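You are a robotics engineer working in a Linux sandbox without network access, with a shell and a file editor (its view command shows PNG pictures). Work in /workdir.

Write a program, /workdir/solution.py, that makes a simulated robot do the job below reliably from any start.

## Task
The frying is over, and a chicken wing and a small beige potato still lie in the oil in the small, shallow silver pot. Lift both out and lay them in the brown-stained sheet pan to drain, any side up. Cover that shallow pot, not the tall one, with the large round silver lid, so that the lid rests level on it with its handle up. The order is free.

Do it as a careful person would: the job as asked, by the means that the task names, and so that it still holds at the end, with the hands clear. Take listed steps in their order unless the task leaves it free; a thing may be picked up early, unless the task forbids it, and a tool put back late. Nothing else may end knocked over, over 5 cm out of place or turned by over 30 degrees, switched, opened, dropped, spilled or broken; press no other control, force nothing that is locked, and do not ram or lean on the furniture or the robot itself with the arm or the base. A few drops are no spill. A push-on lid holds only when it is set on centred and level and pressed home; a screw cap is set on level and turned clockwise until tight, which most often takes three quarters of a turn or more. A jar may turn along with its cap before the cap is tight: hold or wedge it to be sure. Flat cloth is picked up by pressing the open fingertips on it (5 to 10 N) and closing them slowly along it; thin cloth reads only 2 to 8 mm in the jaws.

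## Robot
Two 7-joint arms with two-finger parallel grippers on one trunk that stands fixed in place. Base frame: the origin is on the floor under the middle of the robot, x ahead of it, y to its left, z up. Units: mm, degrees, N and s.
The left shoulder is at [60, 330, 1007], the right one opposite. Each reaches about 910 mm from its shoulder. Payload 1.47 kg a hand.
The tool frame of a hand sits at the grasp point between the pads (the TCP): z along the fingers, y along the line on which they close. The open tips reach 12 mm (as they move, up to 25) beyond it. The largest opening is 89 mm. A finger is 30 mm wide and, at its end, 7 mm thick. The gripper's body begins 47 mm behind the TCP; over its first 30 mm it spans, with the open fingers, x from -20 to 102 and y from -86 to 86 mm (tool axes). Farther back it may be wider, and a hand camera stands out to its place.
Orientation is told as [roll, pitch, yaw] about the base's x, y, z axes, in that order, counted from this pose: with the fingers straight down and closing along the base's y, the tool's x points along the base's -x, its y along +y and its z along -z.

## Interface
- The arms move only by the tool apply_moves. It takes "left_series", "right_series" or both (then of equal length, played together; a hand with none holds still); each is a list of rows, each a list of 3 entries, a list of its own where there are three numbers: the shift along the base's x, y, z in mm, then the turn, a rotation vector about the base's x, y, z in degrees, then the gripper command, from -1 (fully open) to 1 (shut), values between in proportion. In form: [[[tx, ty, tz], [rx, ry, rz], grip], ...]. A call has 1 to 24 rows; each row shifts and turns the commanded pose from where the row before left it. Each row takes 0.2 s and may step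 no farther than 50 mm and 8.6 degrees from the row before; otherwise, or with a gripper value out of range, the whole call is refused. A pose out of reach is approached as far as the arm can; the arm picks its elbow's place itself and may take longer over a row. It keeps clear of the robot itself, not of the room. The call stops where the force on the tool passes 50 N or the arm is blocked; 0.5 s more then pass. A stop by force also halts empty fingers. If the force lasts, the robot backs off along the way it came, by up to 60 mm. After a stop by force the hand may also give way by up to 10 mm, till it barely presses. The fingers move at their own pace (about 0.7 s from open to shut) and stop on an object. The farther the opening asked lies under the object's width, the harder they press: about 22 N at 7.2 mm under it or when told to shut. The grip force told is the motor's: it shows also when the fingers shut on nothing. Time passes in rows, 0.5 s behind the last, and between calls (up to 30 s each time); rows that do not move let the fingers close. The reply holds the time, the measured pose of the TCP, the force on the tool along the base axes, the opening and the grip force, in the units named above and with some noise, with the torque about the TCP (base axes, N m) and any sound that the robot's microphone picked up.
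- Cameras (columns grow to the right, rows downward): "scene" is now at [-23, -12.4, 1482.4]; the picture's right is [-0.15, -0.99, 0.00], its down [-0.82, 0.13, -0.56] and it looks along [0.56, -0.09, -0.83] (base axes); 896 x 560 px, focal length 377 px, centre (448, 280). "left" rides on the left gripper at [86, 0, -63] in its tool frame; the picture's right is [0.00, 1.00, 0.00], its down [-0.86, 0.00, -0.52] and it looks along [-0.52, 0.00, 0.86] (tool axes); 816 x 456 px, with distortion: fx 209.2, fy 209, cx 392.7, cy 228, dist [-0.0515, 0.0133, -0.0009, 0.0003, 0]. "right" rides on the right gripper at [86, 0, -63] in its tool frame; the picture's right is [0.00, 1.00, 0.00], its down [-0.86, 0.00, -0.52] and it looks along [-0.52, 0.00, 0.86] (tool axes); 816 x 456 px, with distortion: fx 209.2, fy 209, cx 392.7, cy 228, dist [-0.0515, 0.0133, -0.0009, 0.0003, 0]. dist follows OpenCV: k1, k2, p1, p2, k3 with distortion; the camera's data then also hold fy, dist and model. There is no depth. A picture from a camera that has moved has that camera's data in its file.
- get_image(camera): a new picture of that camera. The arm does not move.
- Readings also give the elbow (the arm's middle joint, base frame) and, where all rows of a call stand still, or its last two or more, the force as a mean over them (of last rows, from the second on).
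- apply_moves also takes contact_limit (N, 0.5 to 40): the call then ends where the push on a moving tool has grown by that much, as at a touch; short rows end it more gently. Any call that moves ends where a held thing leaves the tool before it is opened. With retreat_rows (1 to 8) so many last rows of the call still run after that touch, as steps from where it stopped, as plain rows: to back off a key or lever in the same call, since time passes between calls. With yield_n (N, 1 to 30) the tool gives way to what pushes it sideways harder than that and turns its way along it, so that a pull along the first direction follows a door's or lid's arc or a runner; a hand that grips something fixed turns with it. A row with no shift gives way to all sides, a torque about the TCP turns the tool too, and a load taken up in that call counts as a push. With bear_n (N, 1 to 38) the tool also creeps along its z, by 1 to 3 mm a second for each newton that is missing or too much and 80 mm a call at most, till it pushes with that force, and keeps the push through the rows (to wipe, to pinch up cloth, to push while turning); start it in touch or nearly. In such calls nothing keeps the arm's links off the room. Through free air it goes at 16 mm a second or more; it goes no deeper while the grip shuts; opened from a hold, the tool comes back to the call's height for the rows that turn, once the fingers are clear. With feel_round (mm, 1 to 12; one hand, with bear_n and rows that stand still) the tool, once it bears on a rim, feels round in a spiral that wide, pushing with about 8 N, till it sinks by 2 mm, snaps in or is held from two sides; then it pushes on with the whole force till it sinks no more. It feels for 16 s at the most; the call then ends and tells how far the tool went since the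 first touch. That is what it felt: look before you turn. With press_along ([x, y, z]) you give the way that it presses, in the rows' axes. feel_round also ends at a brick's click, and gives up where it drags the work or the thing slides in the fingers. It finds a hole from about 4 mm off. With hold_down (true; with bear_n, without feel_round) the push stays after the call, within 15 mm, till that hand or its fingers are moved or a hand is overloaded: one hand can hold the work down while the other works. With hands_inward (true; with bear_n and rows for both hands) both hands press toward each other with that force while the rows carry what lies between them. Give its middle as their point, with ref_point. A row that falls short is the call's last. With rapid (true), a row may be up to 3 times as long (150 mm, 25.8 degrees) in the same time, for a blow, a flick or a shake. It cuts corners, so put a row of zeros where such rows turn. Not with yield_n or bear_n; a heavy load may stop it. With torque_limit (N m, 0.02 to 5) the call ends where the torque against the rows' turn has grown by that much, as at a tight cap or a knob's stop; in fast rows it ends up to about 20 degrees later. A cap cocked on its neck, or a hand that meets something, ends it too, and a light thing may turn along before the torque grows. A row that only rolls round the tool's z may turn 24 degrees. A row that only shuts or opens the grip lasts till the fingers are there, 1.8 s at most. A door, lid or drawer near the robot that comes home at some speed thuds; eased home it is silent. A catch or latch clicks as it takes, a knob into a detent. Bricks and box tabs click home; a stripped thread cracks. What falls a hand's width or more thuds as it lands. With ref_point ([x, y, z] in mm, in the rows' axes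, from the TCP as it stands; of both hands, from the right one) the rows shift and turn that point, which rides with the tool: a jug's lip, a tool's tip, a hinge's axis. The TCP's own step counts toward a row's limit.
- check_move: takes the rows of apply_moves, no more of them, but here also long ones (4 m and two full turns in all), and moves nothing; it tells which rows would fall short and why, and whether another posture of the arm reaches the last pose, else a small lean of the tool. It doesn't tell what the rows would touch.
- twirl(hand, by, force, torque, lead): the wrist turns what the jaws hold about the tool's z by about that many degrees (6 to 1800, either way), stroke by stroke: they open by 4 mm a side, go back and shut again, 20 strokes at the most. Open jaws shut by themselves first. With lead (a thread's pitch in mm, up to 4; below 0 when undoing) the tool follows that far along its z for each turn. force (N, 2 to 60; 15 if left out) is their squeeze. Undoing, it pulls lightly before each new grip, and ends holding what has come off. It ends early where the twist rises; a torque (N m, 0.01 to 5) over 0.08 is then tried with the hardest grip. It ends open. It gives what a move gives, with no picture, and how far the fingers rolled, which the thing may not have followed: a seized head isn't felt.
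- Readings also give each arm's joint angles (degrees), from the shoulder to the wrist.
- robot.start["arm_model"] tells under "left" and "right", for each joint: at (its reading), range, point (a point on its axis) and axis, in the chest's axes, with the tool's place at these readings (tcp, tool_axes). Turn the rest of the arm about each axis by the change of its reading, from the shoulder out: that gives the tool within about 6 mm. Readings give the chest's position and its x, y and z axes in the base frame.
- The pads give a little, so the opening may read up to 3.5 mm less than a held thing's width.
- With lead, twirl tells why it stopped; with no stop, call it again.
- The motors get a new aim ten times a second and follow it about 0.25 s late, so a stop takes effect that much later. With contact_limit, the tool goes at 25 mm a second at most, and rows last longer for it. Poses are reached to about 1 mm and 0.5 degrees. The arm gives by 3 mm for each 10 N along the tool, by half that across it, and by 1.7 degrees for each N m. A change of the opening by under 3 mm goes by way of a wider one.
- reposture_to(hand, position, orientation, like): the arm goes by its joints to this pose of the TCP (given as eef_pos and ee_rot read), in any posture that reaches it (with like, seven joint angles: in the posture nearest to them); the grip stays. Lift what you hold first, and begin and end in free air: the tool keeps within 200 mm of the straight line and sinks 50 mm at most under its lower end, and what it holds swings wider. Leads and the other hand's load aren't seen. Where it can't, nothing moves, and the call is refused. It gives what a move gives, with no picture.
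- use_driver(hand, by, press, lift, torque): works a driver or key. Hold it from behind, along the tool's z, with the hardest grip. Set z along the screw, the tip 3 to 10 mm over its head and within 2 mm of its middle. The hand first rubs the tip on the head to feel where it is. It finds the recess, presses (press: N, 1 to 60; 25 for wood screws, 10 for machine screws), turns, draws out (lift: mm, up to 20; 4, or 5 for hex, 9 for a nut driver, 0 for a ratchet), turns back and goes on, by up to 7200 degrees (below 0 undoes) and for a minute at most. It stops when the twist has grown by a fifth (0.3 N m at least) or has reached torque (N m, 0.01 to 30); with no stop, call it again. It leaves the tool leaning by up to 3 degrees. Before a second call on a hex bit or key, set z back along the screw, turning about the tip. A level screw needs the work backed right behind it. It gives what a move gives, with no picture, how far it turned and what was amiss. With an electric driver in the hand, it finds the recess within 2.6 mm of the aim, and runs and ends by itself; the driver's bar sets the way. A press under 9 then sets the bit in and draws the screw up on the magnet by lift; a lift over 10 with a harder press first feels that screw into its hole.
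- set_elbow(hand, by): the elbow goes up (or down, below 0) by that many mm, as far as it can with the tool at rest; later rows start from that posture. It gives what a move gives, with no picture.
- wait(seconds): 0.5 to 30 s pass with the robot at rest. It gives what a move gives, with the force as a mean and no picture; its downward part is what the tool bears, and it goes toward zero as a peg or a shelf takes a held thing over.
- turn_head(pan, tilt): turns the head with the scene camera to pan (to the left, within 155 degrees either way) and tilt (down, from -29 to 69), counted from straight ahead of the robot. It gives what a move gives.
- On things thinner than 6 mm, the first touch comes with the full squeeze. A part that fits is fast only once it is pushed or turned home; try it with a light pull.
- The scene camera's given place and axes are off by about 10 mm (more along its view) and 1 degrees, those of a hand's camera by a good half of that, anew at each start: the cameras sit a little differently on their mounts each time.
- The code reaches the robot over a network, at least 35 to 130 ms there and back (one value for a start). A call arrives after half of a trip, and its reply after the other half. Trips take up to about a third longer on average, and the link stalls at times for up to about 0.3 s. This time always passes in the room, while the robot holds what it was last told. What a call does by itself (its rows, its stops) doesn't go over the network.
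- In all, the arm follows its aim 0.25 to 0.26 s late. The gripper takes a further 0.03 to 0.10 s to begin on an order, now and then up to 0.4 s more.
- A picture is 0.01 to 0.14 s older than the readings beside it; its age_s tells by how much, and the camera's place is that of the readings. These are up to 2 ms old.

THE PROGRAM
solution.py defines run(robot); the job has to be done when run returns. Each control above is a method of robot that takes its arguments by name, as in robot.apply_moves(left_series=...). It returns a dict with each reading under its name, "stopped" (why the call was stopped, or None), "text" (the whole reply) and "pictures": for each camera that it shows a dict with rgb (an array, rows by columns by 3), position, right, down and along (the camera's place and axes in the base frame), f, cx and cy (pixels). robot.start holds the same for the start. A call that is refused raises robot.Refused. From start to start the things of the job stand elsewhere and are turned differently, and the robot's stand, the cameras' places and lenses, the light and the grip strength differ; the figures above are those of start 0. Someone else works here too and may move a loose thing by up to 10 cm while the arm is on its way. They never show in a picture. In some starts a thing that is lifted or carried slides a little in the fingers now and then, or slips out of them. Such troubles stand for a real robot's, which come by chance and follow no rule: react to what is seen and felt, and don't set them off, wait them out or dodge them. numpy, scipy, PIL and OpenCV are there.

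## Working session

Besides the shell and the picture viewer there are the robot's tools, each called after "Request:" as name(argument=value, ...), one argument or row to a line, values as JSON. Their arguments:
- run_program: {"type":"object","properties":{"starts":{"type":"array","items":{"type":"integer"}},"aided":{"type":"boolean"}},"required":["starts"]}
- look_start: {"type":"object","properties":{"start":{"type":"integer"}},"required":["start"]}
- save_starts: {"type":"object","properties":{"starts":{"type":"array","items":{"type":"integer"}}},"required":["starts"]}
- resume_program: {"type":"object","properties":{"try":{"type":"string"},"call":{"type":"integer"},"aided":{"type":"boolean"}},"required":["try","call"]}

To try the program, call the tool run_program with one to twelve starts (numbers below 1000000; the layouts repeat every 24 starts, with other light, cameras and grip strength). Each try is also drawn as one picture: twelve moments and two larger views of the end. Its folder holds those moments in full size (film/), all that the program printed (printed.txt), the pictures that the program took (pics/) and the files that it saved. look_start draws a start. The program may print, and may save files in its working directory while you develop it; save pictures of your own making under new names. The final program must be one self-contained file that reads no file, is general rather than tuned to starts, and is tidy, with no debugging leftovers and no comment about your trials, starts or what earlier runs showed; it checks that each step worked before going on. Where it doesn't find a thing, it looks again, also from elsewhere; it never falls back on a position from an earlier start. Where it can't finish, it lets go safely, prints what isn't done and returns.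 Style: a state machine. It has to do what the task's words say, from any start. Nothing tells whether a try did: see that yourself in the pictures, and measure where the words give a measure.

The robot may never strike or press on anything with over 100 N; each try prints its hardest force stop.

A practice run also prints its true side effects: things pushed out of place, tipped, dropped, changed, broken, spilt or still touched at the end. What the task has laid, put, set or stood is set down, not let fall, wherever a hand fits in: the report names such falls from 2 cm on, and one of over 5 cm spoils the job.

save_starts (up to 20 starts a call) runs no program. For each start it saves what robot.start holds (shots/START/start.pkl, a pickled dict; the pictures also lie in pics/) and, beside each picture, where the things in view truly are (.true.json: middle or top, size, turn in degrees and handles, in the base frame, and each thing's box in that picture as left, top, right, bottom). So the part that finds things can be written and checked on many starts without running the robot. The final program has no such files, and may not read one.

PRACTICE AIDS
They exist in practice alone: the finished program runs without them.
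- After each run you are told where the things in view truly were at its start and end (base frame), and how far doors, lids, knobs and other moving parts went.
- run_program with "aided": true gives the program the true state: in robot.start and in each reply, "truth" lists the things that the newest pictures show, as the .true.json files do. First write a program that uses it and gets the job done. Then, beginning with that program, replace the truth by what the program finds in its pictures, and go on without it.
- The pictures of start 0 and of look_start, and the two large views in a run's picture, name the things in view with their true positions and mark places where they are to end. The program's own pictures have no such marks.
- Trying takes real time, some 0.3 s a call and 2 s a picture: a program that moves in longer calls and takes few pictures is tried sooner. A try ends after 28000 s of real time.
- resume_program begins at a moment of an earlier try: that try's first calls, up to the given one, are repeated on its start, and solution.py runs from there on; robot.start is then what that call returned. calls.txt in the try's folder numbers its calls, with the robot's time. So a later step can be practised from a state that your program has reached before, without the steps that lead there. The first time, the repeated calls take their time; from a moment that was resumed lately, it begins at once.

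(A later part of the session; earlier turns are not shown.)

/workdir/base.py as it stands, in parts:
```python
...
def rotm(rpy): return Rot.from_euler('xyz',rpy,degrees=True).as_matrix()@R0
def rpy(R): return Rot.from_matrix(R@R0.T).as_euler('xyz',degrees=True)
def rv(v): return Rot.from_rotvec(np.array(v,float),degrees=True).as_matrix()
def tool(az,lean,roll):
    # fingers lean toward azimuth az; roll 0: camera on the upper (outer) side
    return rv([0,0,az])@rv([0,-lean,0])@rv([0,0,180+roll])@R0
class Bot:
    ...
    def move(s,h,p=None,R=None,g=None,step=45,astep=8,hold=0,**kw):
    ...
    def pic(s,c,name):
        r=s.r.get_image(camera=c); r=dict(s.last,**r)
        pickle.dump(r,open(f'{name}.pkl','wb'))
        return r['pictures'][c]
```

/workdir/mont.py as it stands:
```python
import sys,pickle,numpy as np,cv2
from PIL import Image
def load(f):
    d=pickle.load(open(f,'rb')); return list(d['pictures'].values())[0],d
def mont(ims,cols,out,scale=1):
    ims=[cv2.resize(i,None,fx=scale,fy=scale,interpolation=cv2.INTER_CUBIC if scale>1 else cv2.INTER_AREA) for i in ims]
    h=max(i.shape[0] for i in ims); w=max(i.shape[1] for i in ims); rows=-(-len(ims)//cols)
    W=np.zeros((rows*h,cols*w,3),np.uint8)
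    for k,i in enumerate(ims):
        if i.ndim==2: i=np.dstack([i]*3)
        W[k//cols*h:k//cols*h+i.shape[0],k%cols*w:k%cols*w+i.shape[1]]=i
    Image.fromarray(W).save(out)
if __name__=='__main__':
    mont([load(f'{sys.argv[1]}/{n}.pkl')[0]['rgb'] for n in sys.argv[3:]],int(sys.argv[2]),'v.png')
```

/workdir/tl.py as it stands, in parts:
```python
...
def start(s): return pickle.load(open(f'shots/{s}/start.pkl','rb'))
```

View /workdir/v1.png

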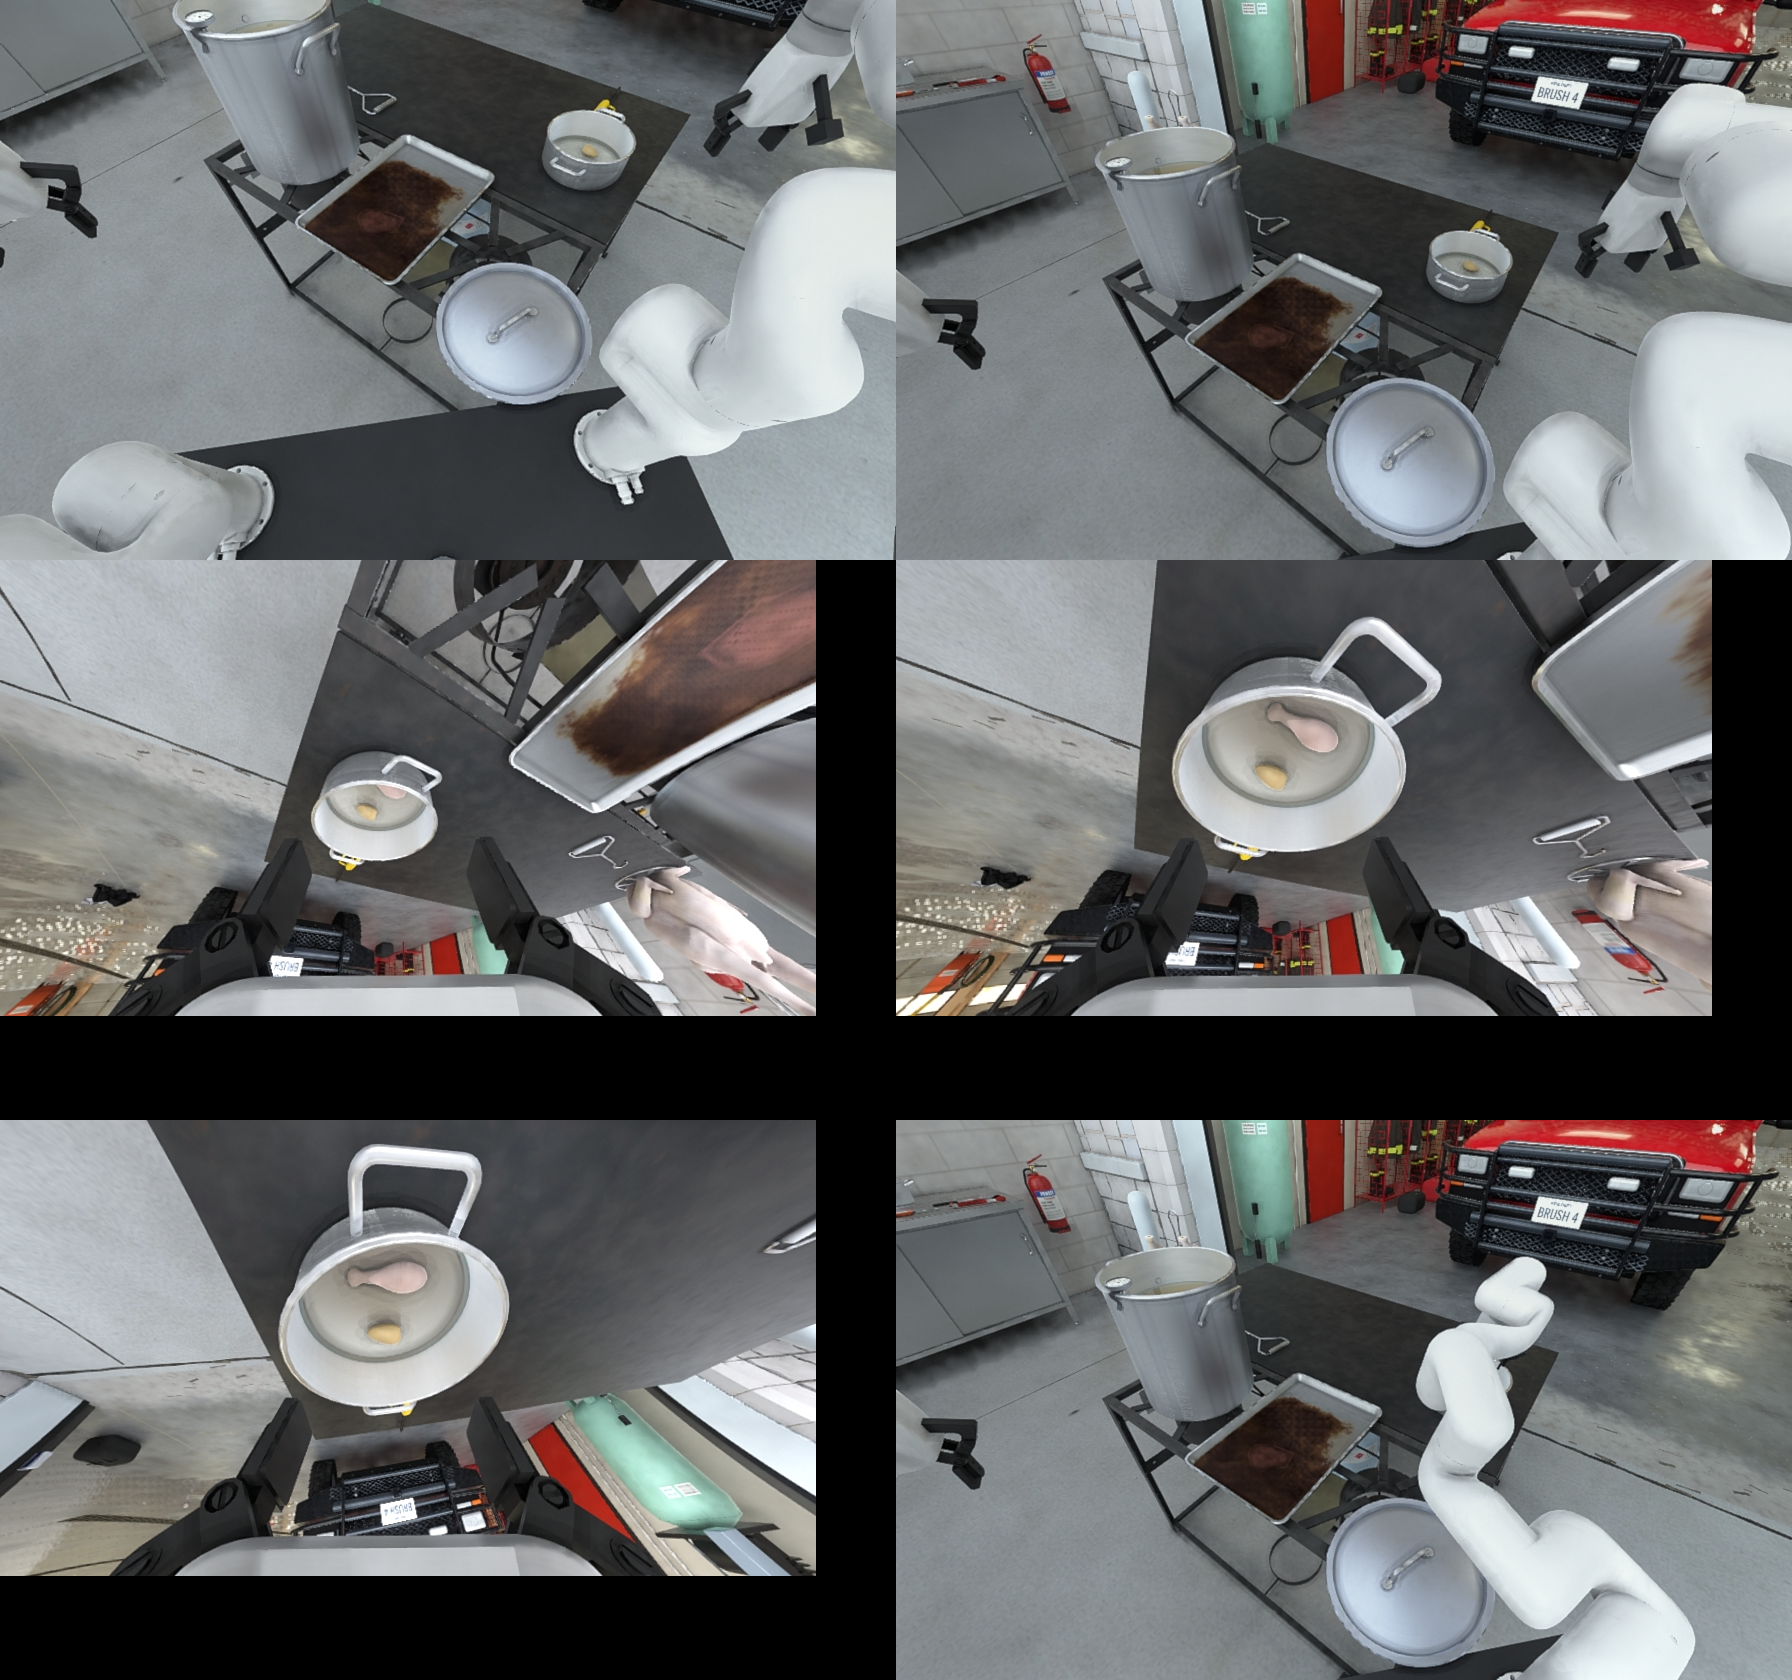

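View /workdir/v.png

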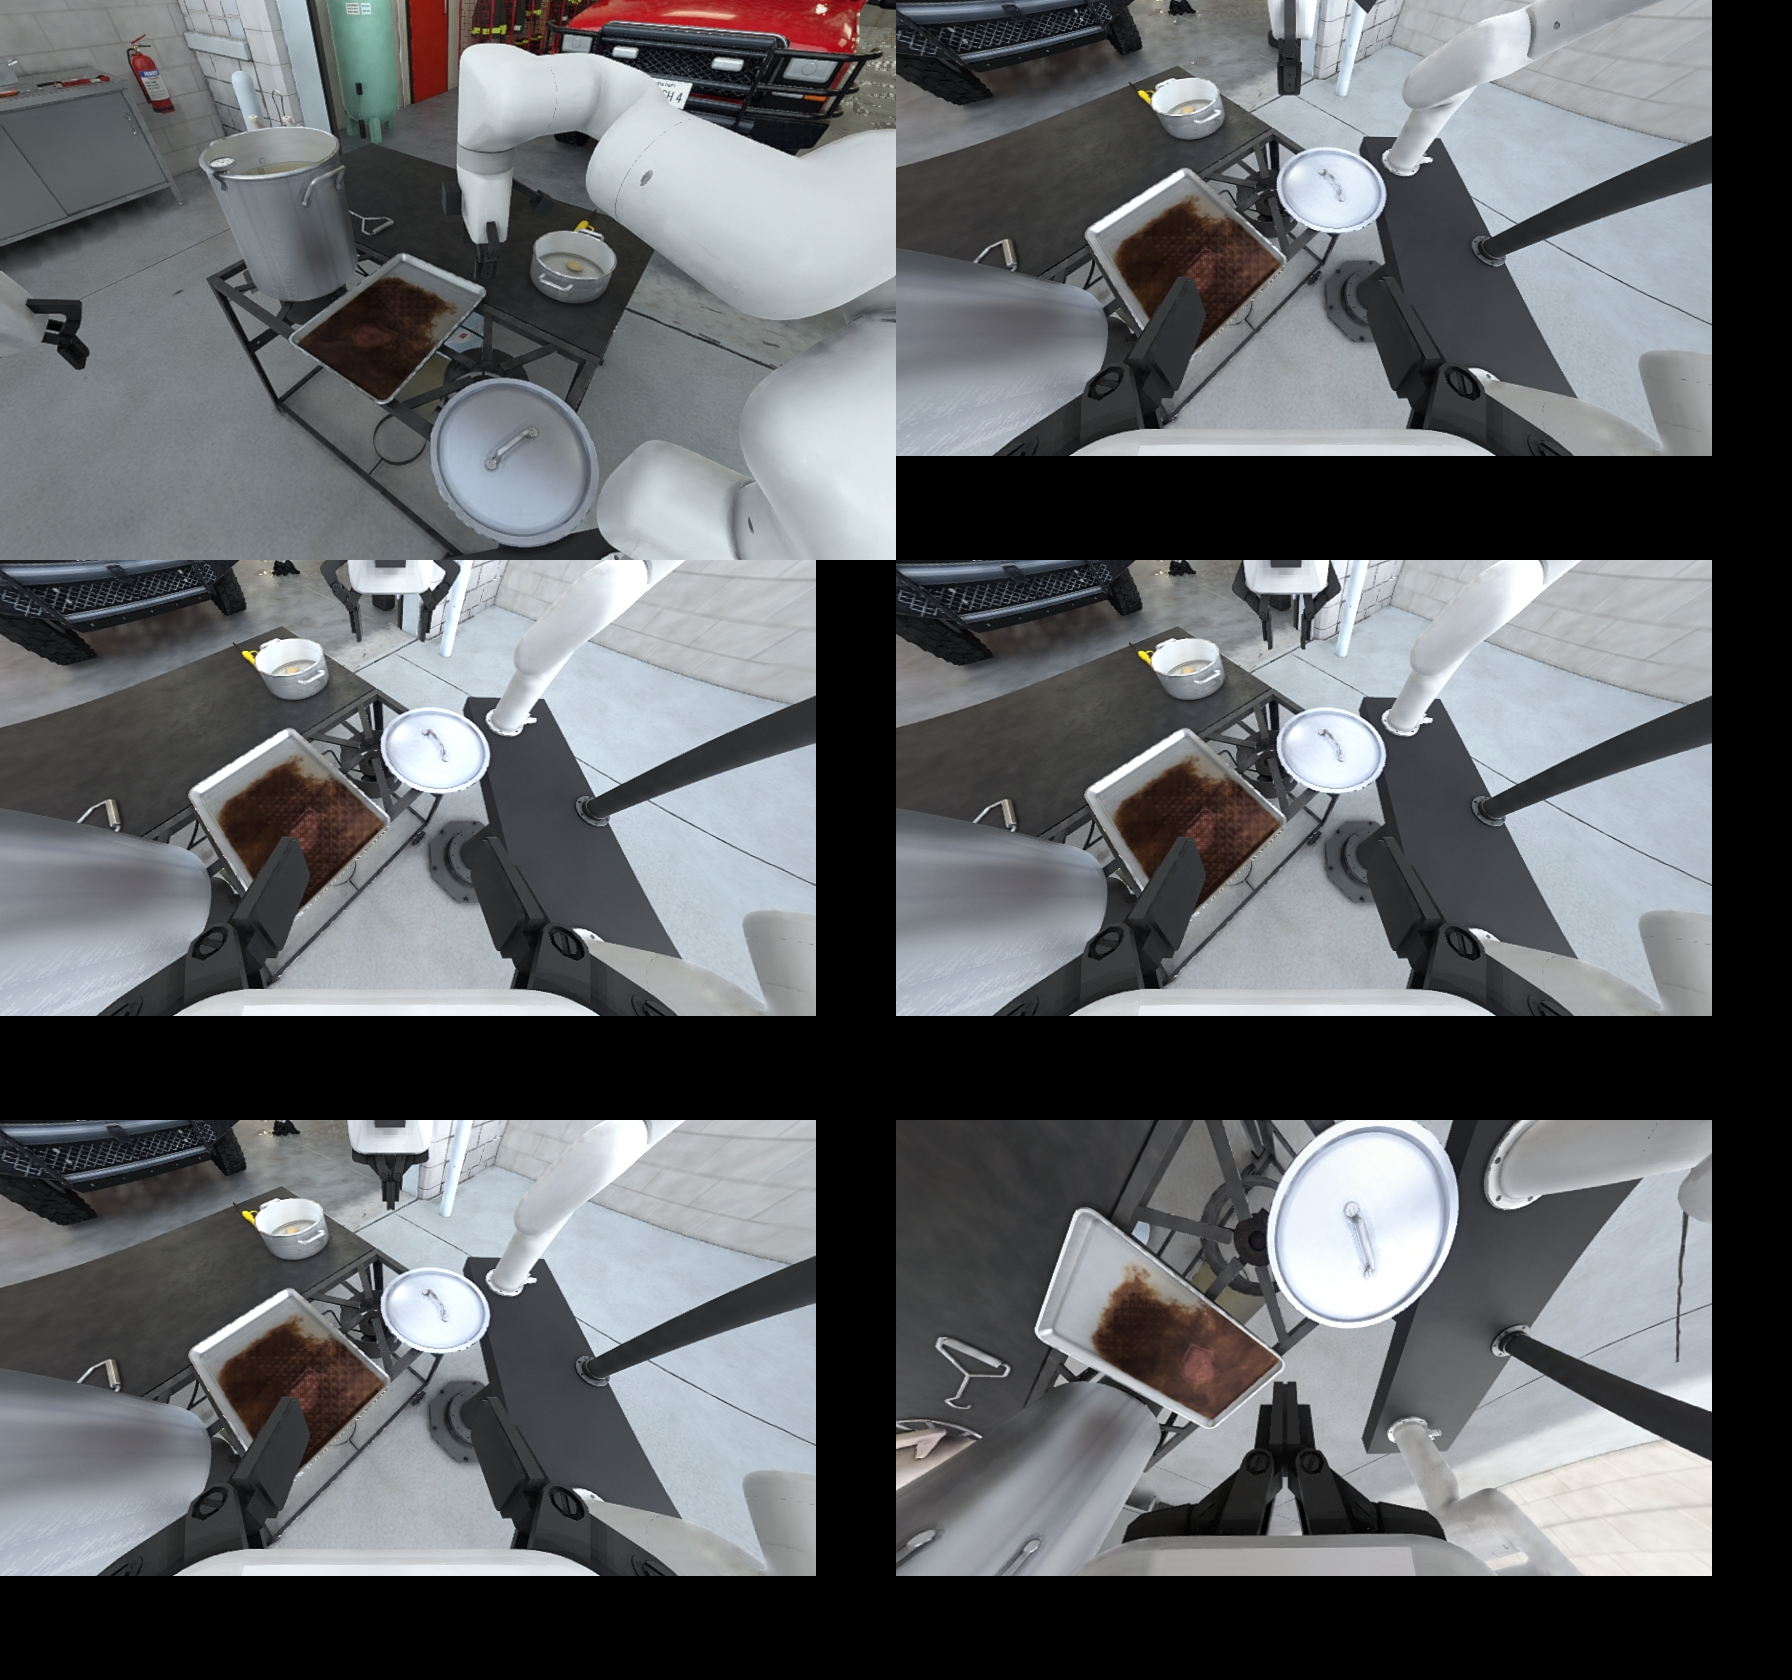

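```bash
cd /workdir; cat > kin.py <<'E'
import numpy as np
from scipy.spatial.transform import Rotation as Rot
def axrot(a,t):
    c,s=np.cos(t),np.sin(t); x,y,z=a
    K=np.array([[0,-z,y],[z,0,-x],[-y,x,0]]); return np.eye(3)+s*K+(1-c)*K@K
class Arm:
    def __init__(s,st,h):
        m=st['arm_model'][h]; c=np.array(st['chest position']); 
        s.q0=np.array(m['at']); s.lim=np.array(m['range']); s.P=np.array(m['point'])+c; s.A=np.array(m['axis']); s.A/=np.linalg.norm(s.A,axis=1)[:,None]
        s.tcp=np.array(m['tcp'])+c; s.R=np.array(m['tool_axes']).T
    def fk(s,q):
        R=np.eye(3); t=np.zeros(3); P=[];A=[]
        for i in range(7):
            P.append(R@s.P[i]+t); A.append(R@s.A[i])
            Q=axrot(s.A[i],np.radians(q[i]-s.q0[i])); t=R@(s.P[i]-Q@s.P[i])+t; R=R@Q
        return R@s.tcp+t,R@s.R,np.array(P),np.array(A)
E
python3 -c "
from kin import *; from tl import *; from base import *
np.set_printoptions(precision=1,suppress=True)
st=start(0)
for h in ['left','right']:
  a=Arm(st,h); p,R,P,A=a.fk(np.zeros(7)); print(p,R.round(2),P,A.round(2),sep='\n')
for n in ['p0','p1','p2','p3','g3']:
  d=pickle.load(open(f'runs/004_start0/{n}.pkl','rb')); p,R,P,A=a.fk(d['right_joint angles']); print(p,d['right_eef_pos'],rpy(R),d['right_ee_rot'],d['right_elbow'],P[3],P[5],np.linalg.norm(P[5]-P[1]))
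"
cat > body.py <<'E'
def cam_pose(c,along,up):
    # tool pose that puts the hand camera at c, looking along, picture-up = up
    a=np.array(along,float); a/=np.linalg.norm(a); d=-np.array(up,float); d-=a*(a@d); d/=np.linalg.norm(d)
    Rc=np.array([np.cross(d,a),d,a]).T; Rt=np.array([[0,1,0],[-.8561,0,-.5168],[-.5168,0,.8561]]).T
    R=Rc@Rt.T; return np.array(c)-R@[86,0,-63],R
def run(robot):
    b=Bot(robot)
    b.move('left',[400,200,1138])
    b.move('right',[450,-200,1050],tool(0,0,180),g=-1)
    p,R=cam_pose([440,0,1130],[0,-1,-0.15],[0,0,1]); print(p,rpy(R))
    b.move('left',p,R); b.move('left',p,R)
    b.pic('left','g0')
    b.move('right',g=1,hold=4); b.pic('left','g1')
    b.move('right',[450,-200,1050],tool(90,0,180),g=-1)
    b.pic('left','g2')
    b.move('right',g=-0.25,hold=4); b.pic('left','g3')
    b.move('right',g=1,hold=4); b.pic('left','g4')
    b.move('right',[450,-200,1050],tool(45,0,180),g=-1); b.pic('left','g5')
    b.move('left',[400,300,1138],tool(0,0,180))
    b.move('right',[330,-215,900],tool(26,0,180),g=-1); b.pic('right','l0')
    b.move('right',[316,-210,830],tool(26,0,180),g=-1); b.pic('right','l1')
    b.move('right',[316,-210,830],tool(116,0,180),g=-1); b.pic('right','l2')
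    b.move('right',[290,-160,830],tool(116,20,180),g=-1); b.pic('right','l3')
E
cat base.py body.py > solution.py
```

```text
[ -41.2  329.8 1889. ]
[[-1.  0. -0.]
 [-0. -1.  0.]
 [-0.  0.  1.]]
[[  60.   329.8 1006.8]
 [  60.   329.8 1006.8]
 [  60.   329.8 1299.8]
 [ 112.5  329.8 1299.8]
 [  34.9  329.8 1642.2]
 [  34.9  329.8 1642.2]
 [ -41.2  329.8 1739.2]]
[[ 0.  0. -1.]
 [-0.  1.  0.]
 [ 0.  0. -1.]
 [ 0.  1. -0.]
 [ 0. -0. -1.]
 [-0.  1. -0.]
 [ 0. -0. -1.]]
[ -41.  -330.2 1889.1]
[[-1.  0.  0.]
 [-0. -1. -0.]
 [ 0. -0.  1.]]
[[  60.  -330.2 1006.8]
 [  60.  -330.2 1006.8]
 [  60.  -330.2 1299.8]
 [ 112.5 -330.3 1299.8]
 [  35.  -330.3 1642.3]
 [  35.  -330.3 1642.3]
 [ -41.  -330.2 1739.3]]
[[ 0.  0.  1.]
 [-0.  1.  0.]
 [ 0. -0.  1.]
 [-0.  1.  0.]
 [ 0. -0.  1.]
 [-0.  1.  0.]
 [ 0. -0.  1.]]
[ 600.9 -450.6 1049.6] [600.7, -450.8, 1049.7] [ -0.2 -10.  -15. ] [-0.2, -10.0, -15.1] [171.4, -270.2, 1279.9] [ 168.7 -270.4 1277.4] [ 493.4 -404.2 1279.8] 517.5247723025026
[ 739.8 -522.4  957.3] [739.8, -522.8, 957.6] [ -0.1 -14.8 -14.9] [-0.1, -14.8, -15.0] [306.2, -301.6, 1171.7] [ 307.6 -301.5 1169.5] [ 620.3 -460.9 1177.8] 600.2420472771695
[ 739.5 -519.1  960.5] [739.4, -519.3, 960.8] [ 10.1 -14.9 -43.8] [10.0, -15.0, -43.8] [335.3, -258.5, 1091.3] [ 336.1 -257.2 1090.7] [ 615.3 -452.  1176.8] 593.3812263749807
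[ 739.6 -517.8  960.2] [739.7, -518.2, 960.6] [ 10.  -15.  -43.7] [10.0, -15.0, -43.7] [337.4, -256.5, 1089.1] [ 336.  -256.2 1090.3] [ 615.5 -450.5 1176.5] 593.152928807481
[ 446.6 -151.4 1099.8] [446.8, -151.6, 1099.8] [0.1 0.2 0.1] [0.0, 0.2, 0.1] [35.2, -162.8, 1250.1] [  34.3 -162.2 1251.1] [ 371.7 -145.8 1346.9] 496.812691279492
```

Request:
run_program(
  starts=[0],
  aided=true,
)

```text
start 0: the program ran to its end; ended at 32 s after 24 calls; force stops 0; side effects: none; picture: runs/005_start0/film.png
truly, at the start (base frame, mm): chicken wing middle [773.0, -508.0, 772.0], turned -135.0 degrees; stained sheet pan top [718.0, 0.0, 755.0], turned -135.0 degrees; new potato middle [838.0, -575.0, 771.0], turned -135.0 degrees; pot lid middle [316.0, -210.0, 775.0], turned -64.0 degrees; shallow fry pot middle [806.0, -537.0, 802.0], turned -45.0 degrees
truly, at the end (base frame, mm): stained sheet pan top [718.0, 0.0, 755.0], turned -135.0 degrees; new potato middle [838.0, -575.0, 771.0], turned -135.0 degrees; pot lid middle [316.0, -210.0, 775.0], turned -64.0 degrees; shallow fry pot middle [806.0, -537.0, 802.0], turned -45.0 degrees
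left to [ 400.  200. 1138.] err [ 0.1  0.5 -2.8] 0.2 q [38.2, -21.2, -13.4, 109.6, -4.6, 91.0, -154.4] F [0.1, 0.2, -0.6] w 88.5
right to [ 450. -200. 1050.] err [-0.1  0.  -2.8] 0.0 q [-64.4, -40.1, 61.5, 115.3, 34.5, 87.2, 168.3] F [-0.6, 0.3, 0.3] w 88.6
[ 440.          -91.19888964 1074.79454169] [-180.          67.4127376  -90.       ]
left to [ 440.   -91.2 1074.8] err [1.  0.8 4. ] 0.3 q [38.5, 13.8, -12.9, 131.5, 125.5, 96.8, -147.2] F [-0.6, 1.1, 0.0] w 88.5
left to [ 440.   -91.2 1074.8] err [-0.3  0.4 -1.1] 0.3 q [38.4, 14.6, -12.8, 131.6, 125.4, 97.5, -148.3] F [0.0, 0.4, 0.2] w 88.5
right to [ 449.6 -199.8 1047.6] err [ 0.3  1.3 -0.1] 0.0 q [-64.3, -40.1, 61.6, 115.2, 34.6, 87.2, 168.4] F [0.1, -0.4, 0.6] w 0.0
right to [ 450. -200. 1050.] err [ 0.4 -2.1  1.2] 0.3 q [-45.0, -24.0, 52.3, 116.2, 19.2, 79.8, 91.0] F [0.5, -0.6, -0.4] w 88.9
right to [ 450.4 -202.1 1051.2] err [0.2 0.1 0.4] 0.1 q [-45.0, -24.0, 52.3, 116.1, 19.2, 79.9, 91.1] F [0.1, -0.7, 0.1] w 56.3
right to [ 450.6 -202.  1051.6] err [0. 0. 0.] 0.0 q [-45.0, -24.0, 52.3, 116.1, 19.2, 79.9, 91.1] F [0.1, -0.1, 0.7] w 0.2
right to [ 450. -200. 1050.] err [0.  0.8 0.6] 0.2 q [-55.0, -30.8, 58.2, 115.7, 26.2, 82.6, 130.6] F [0.4, -0.3, -0.3] w 88.7
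left to [ 400.  300. 1138.] err [-1.7  0.   0.8] 0.3 q [32.1, -27.0, -19.3, 112.6, -8.4, 92.9, -165.9] F [-0.1, -1.2, -0.2] w 88.5
right to [ 330. -215.  900.] err [-0.8 -1.9 -0.4] 0.6 q [-37.2, -54.6, 55.2, 153.7, 44.4, 71.4, 139.7] F [-0.5, 0.4, -0.7] w 88.7
right to [ 316. -210.  830.] err [ 0.1  0.7 -0.2] 0.7 q [-37.3, -49.6, 67.3, 159.9, 54.6, 60.1, 138.2] F [-0.4, 0.5, -0.4] w 88.7
right to [ 316. -210.  830.] err [0.5 0.2 0.9] 0.5 q [-23.9, -35.4, 54.1, 162.1, 39.8, 48.1, 59.7] F [-0.5, 0.5, -0.1] w 88.7
right to [ 290. -160.  830.] err [ 2.2 -1.  -0.5] 0.3 q [-18.3, -27.7, 44.7, 161.5, 51.5, 53.4, 49.5] F [0.5, 0.0, 0.4] w 88.7
```

```bash
cd /workdir; cat > camu.py <<'E'
import numpy as np, cv2
def project(c,P):
    d=np.asarray(P,float)-c['position']; z=d@c['along']; x=d@c['right']/z; y=d@c['down']/z
    if 'dist' in c:
        k1,k2,p1,p2,k3=c['dist']; r=x*x+y*y; s=1+k1*r+k2*r*r+k3*r**3
        x,y=x*s+2*p1*x*y+p2*(r+2*x*x),y*s+p1*(r+2*y*y)+2*p2*x*y
    return np.stack([c['f']*x+c['cx'],c.get('fy',c['f'])*y+c['cy']],-1)
def rect(c,o,u,v,ur,vr,s=3,grid=20):
    U,V=np.meshgrid(np.arange(ur[0],ur[1],1/s),np.arange(vr[0],vr[1],1/s))
    P=np.array(o)+U[...,None]*np.array(u)+V[...,None]*np.array(v)
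    m=project(c,P).astype(np.float32); im=cv2.remap(c['rgb'],m[...,0],m[...,1],cv2.INTER_CUBIC)
    if grid:
        ov=im.copy()
        for a in range(int(np.ceil(ur[0]/grid))*grid,ur[1],grid):
            x=int((a-ur[0])*s); cv2.line(ov,(x,0),(x,9999),(255,0,0) if a else (0,255,0),1); cv2.putText(im,str(a),(x+1,10),0,.35,(255,255,0),1);cv2.putText(ov,str(a),(x+1,10),0,.35,(255,255,0),1)
        for a in range(int(np.ceil(vr[0]/grid))*grid,vr[1],grid):
            y=int((a-vr[0])*s); cv2.line(ov,(0,y),(9999,y),(255,0,0) if a else (0,255,0),1); cv2.putText(im,str(a),(1,y-1),0,.35,(255,255,0),1);cv2.putText(ov,str(a),(1,y-1),0,.35,(255,255,0),1)
        im=cv2.addWeighted(im,.65,ov,.35,0)
    return im
E
python3 -c "
from mont import *; from camu import *; from base import *
ims=[]
for n,ax in [('g0',0),('g2',1),('g3',1),('g4',1)]:
  c,d=load(f'runs/005_start0/{n}.pkl'); R=rotm(d['right_ee_rot']); p=np.array(d['right_eef_pos'])
  im=rect(c,p,R[:,ax],R[:,2],(-110,130),(-200,40),3)
  ims.append((255*(im/255.)**.7).astype(np.uint8))
mont(ims,2,'v.png')
"; cp v.png v1.png; python3 mont.py runs/005_start0 2 l0 l1 l2 l3
```

```text
(no output)
```

View /workdir/v1.png

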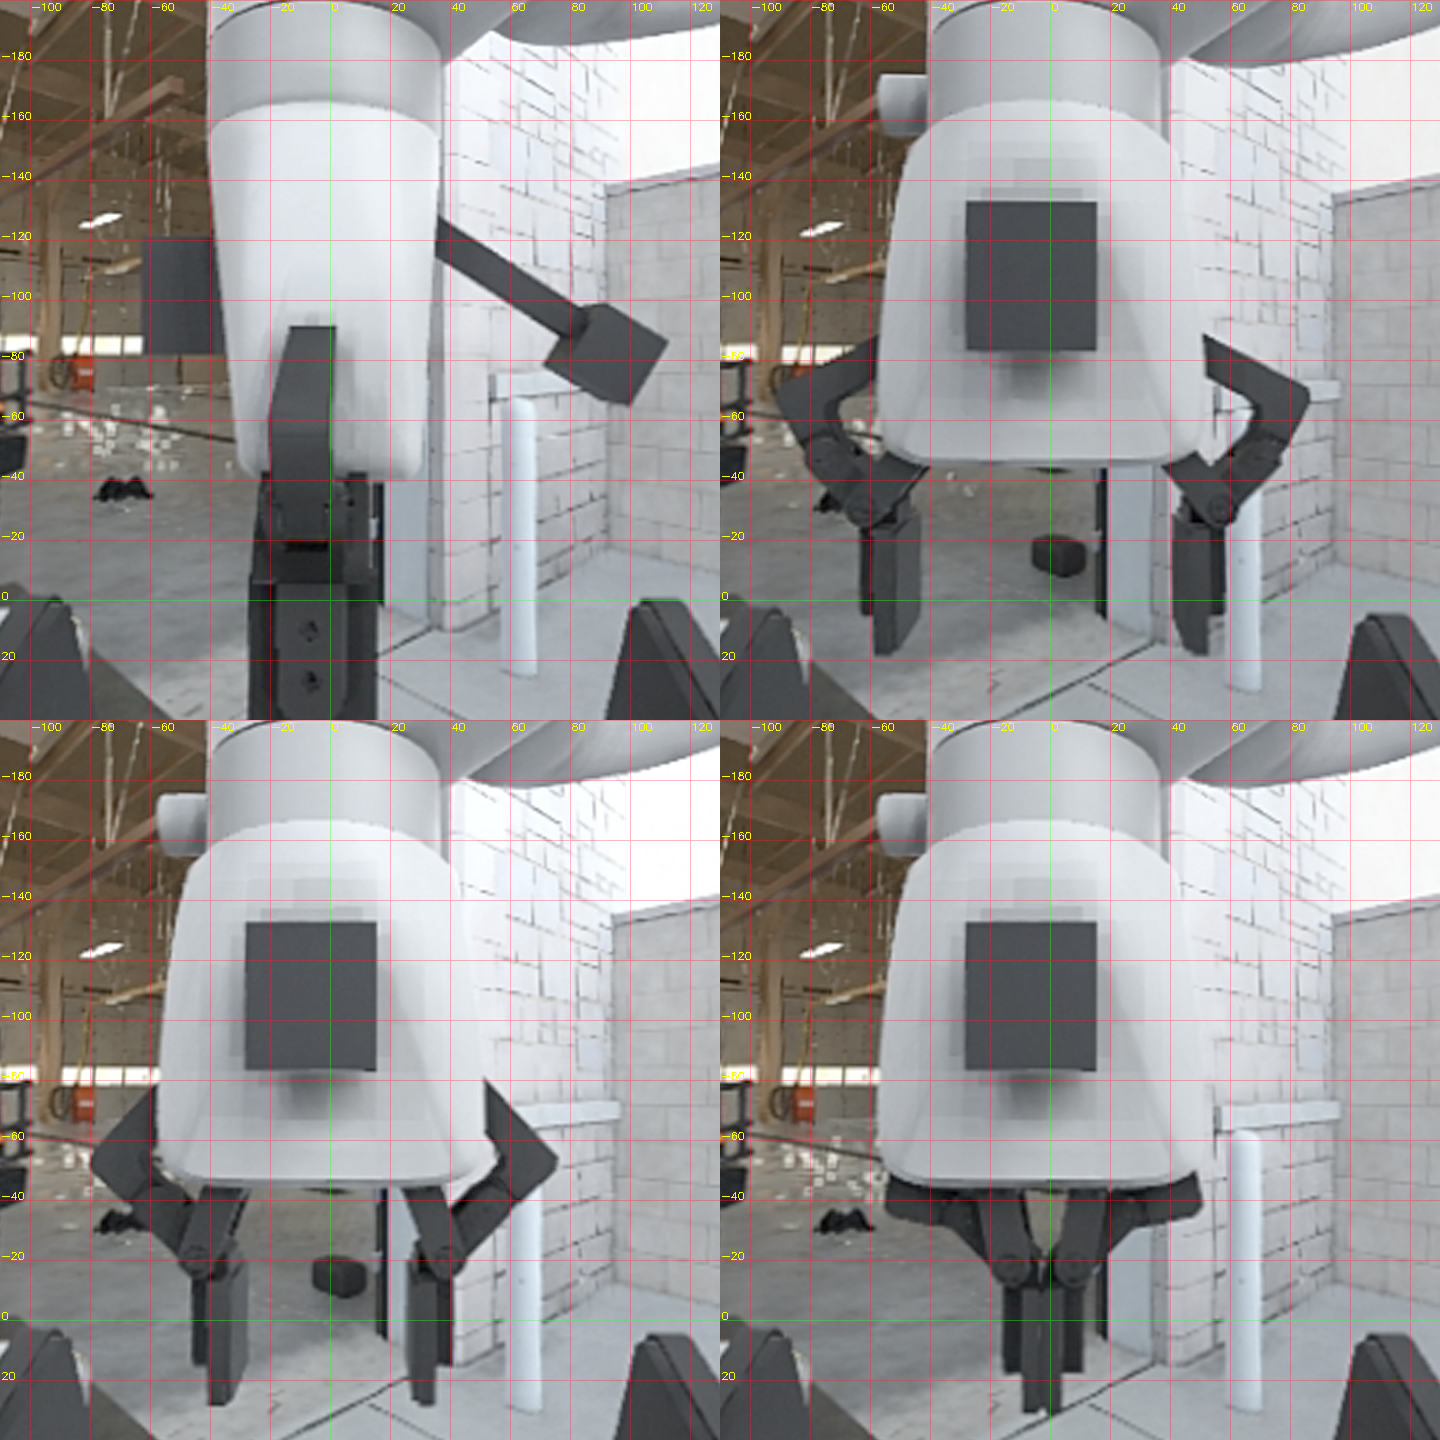

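View /workdir/v.png

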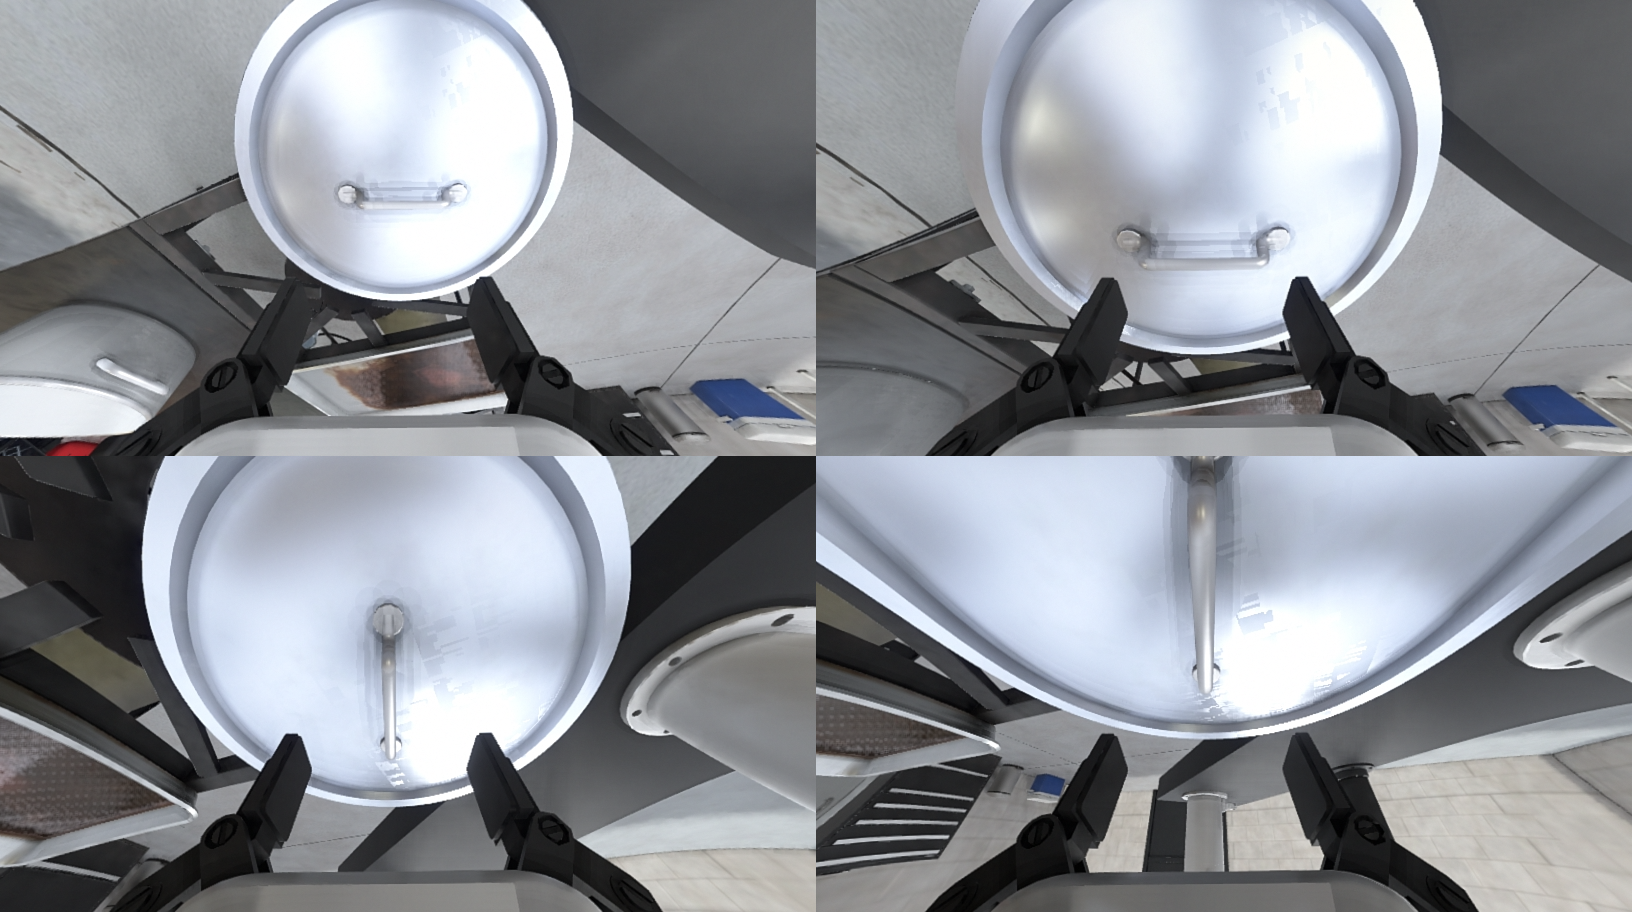

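```bash
cd /workdir; python3 -c "
from mont import *; from camu import *; from base import *
ims=[]
u=np.array([1,-1,0])/2**.5; v=np.array([-1,-1,0])/2**.5
for n,z in [('p1',852),('p2',852),('p1',765),('p2',765)]:
  c,d=load(f'runs/004_start0/{n}.pkl')
  ims.append(rect(c,[806,-537,z],u,v,(-170,130),(-130,130),2.5))
mont(ims,2,'v.png')
"
```

```text
(no output)
```

View /workdir/v.png

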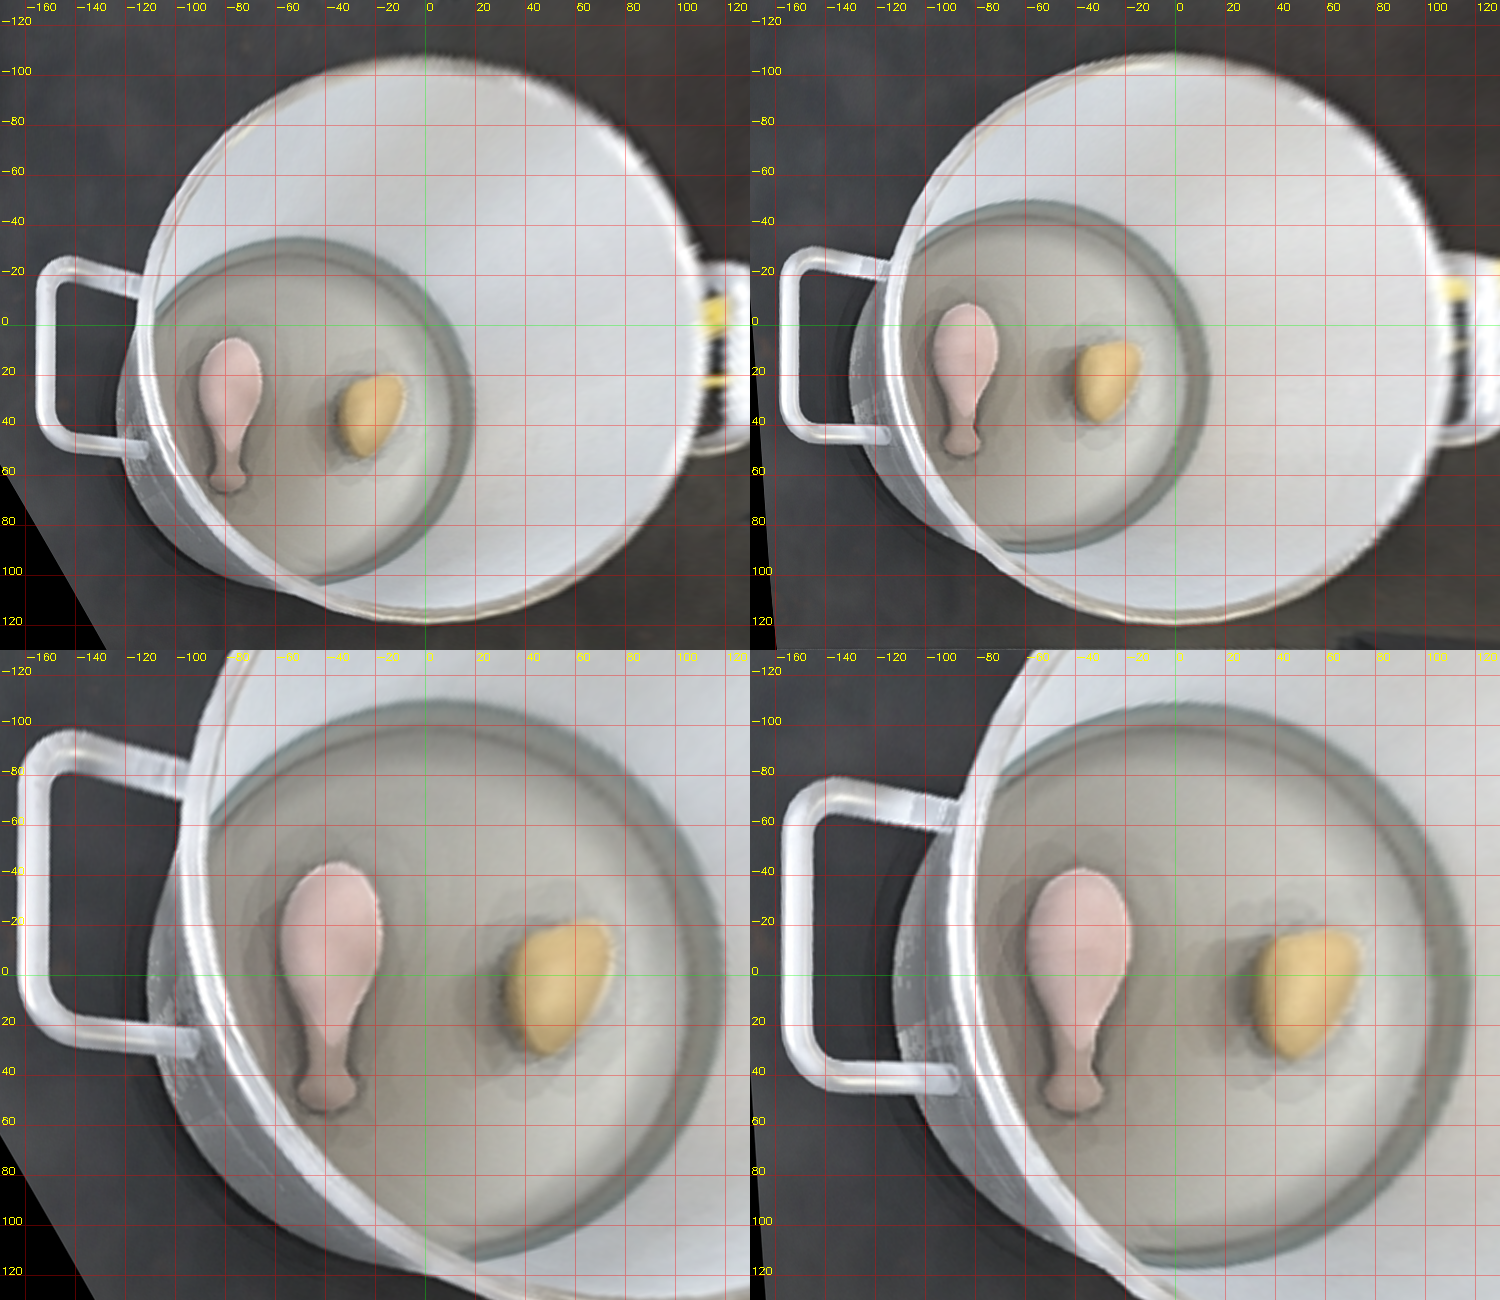

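```bash
cd /workdir; cat > feas.py <<'E'
import numpy as np
from base import *
def boxpts(x,y,z,s=6):
    g=[np.linspace(a,b,max(2,int(np.ceil((b-a)/s))+1)) for a,b in (x,y,z)]
    P=np.stack(np.meshgrid(*g,indexing='ij'),-1); m=np.zeros(P.shape[:3],int)
    m[[0,-1]]+=1; m[:,[0,-1]]+=1; m[:,:,[0,-1]]+=1
    return P[m>=1]
def hand(w):
    th=np.arcsin((35.465-(89-w)/2)/55); tip=12+55*np.cos(th)-42
    L=[]
    for s in (1,-1):
        f=boxpts((-15,15),(w/2,w/2+7),(tip-40,tip),7); L.append(f*[1,s,1])
        f=boxpts((-8,8),(w/2+7,w/2+14),(tip-40,tip-12),7); L.append(f*[1,s,1])
        a=np.array([w/2+14,tip-42]); ky=np.interp(w,[0,56,89],[53,78,88]); kz=np.interp(w,[0,56,89],[-38,-52,-67])
        for t in np.linspace(0,1,8):
            for (p,q) in ((a,np.array([ky,kz])),(np.array([ky,kz]),np.array([50,kz-28]))):
                yz=p+(q-p)*t; L.append([[x,s*yz[0],yz[1]] for x in (-8,8)])
    for z in np.arange(-47,-200,-5):
        hx=np.interp(-z,[47,77,150],[22,28,39]); hy=np.interp(-z,[47,60,110,150],[50,53,50,42]); r=np.interp(-z,[47,100,150],[8,18,38])
        t=np.linspace(0,2*np.pi,28,endpoint=False)+.01
        L.append(np.c_[np.sign(np.cos(t))*(hx-r)+r*np.cos(t),np.sign(np.sin(t))*(hy-r)+r*np.sin(t),0*t+z])
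        L.append([[sx*hx,y,z] for sx in (1,-1) for y in (-20,0,20)]); L.append([[0,sy*hy,z] for sy in (1,-1)])
    L.append(boxpts((-62,-34),(-20,20),(-122,-82),10))
    c=boxpts((-14,14),(-14,14),(-28,0),7); a=np.array([-.517,0,.856]); r=np.array([.856,0,.517])
    L.append(np.array([86,0,-63])+c[:,:1]*r+c[:,1:2]*[0,1,0]+c[:,2:]*a)
    return np.vstack(L),tip
def clear(P,c,top=852):
    r=np.hypot(P[...,0]-c[0],P[...,1]-c[1]); dr=np.abs(r-112)-3; dz=P[...,2]-top
    d=np.where((dr>0)&(dz>0),np.hypot(dr,dz),np.maximum(dr,dz)); return d.min(-1)
def reach(p,R,S):
    v=p-247*R[:,2]-S; a=v@R[:,2]; b=np.sqrt(max(v@v-a*a,0)); return np.hypot(a,b-76)
def best(G,axis,maxdev,wid,pot,S,lim=640,up=True):
    out=[]; az0=np.degrees(np.arctan2(*(G-S)[1::-1]))
    H={}
    for lean in range(0,65,4):
      for daz in range(-60,61,15) if lean else [0]:
        for roll in range(-180,180,10):
          R=tool(az0+daz,lean,roll); y=R[:,1]
          if abs(y[2])>np.sin(np.radians(20)): continue
          dev=np.degrees(np.arcsin(abs(y@axis)))
          if dev>maxdev: continue
          w=int(round((wid(dev)+14)/4)*4)
          if w not in H: H[w]=hand(w)
          P,tip=H[w]
          Q=P@R.T; p=G-R[:,2]*(tip-9); low=(Q[:,2]+p[2]).min(); p=p+[0,0,max(0,758-low)]
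          rc=reach(p,R,S)
          if rc>lim: continue
          out.append((round(float(clear(Q+p,pot)),1),lean,daz,roll,round(dev),w,round(rc),round(max(0,758-low))))
    out.sort(reverse=True); return out[:2]
if __name__=='__main__':
  for name,pot,yaw,S in [('2',(771,-573),-45,-1),('0',(806,-537),-45,-1),('1',(842,-431),-45,-1),('4',(850,440),0,1),('14',(912,-290),-45,-1)]:
    S=np.array([60,330*S,1007]); u=rv([0,0,yaw])[:,0]; v=rv([0,0,yaw])[:,1]; c=np.r_[pot,0]
    print(name,'wing',best(c-44*u+15*v+[0,0,773],v,35,lambda d:37+d*.5,pot,S))
    print(name,'pota',best(c+50*u+[0,0,771],v,90,lambda d:40+12*np.sin(np.radians(d)),pot,S))
E
time python3 feas.py
```

```text
2 wing [(2.0, 32, 60, 140, 34, 68, 587, 13), (-0.5, 40, 60, 150, 24, 64, 579, 13)]
2 pota [(25.9, 32, -30, 20, 74, 64, 614, 9), (25.8, 36, -30, 20, 74, 64, 605, 10)]
0 wing [(-0.4, 24, 60, -40, 34, 68, 623, 9), (-0.6, 32, 60, 140, 31, 68, 612, 13)]
0 pota [(26.3, 36, -30, 10, 82, 64, 626, 7), (26.1, 36, -30, 20, 72, 64, 626, 10)]
1 wing [(0.4, 28, 60, -40, 25, 64, 636, 10), (-0.9, 12, 15, 20, 15, 60, 637, 0)]
1 pota [(25.7, 36, -30, -20, 74, 64, 637, 10), (24.9, 36, -30, -30, 64, 64, 636, 13)]
4 wing [(-2.0, 12, 30, 40, 11, 56, 635, 1), (-2.1, 16, 45, 70, 32, 68, 633, 6)]
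4 pota [(25.5, 36, 0, -30, 66, 64, 637, 13), (24.0, 40, 0, -30, 65, 64, 627, 15)]
14 wing [(-2.5, 40, 30, 150, 31, 68, 635, 13), (-2.6, 64, 0, -170, 34, 68, 589, 47)]
14 pota [(-1.5, 64, -15, -170, 54, 64, 639, 49), (-2.0, 64, -15, -180, 60, 64, 639, 48)]
real	0m2.071s
user	0m2.193s
sys	0m0.066s
```

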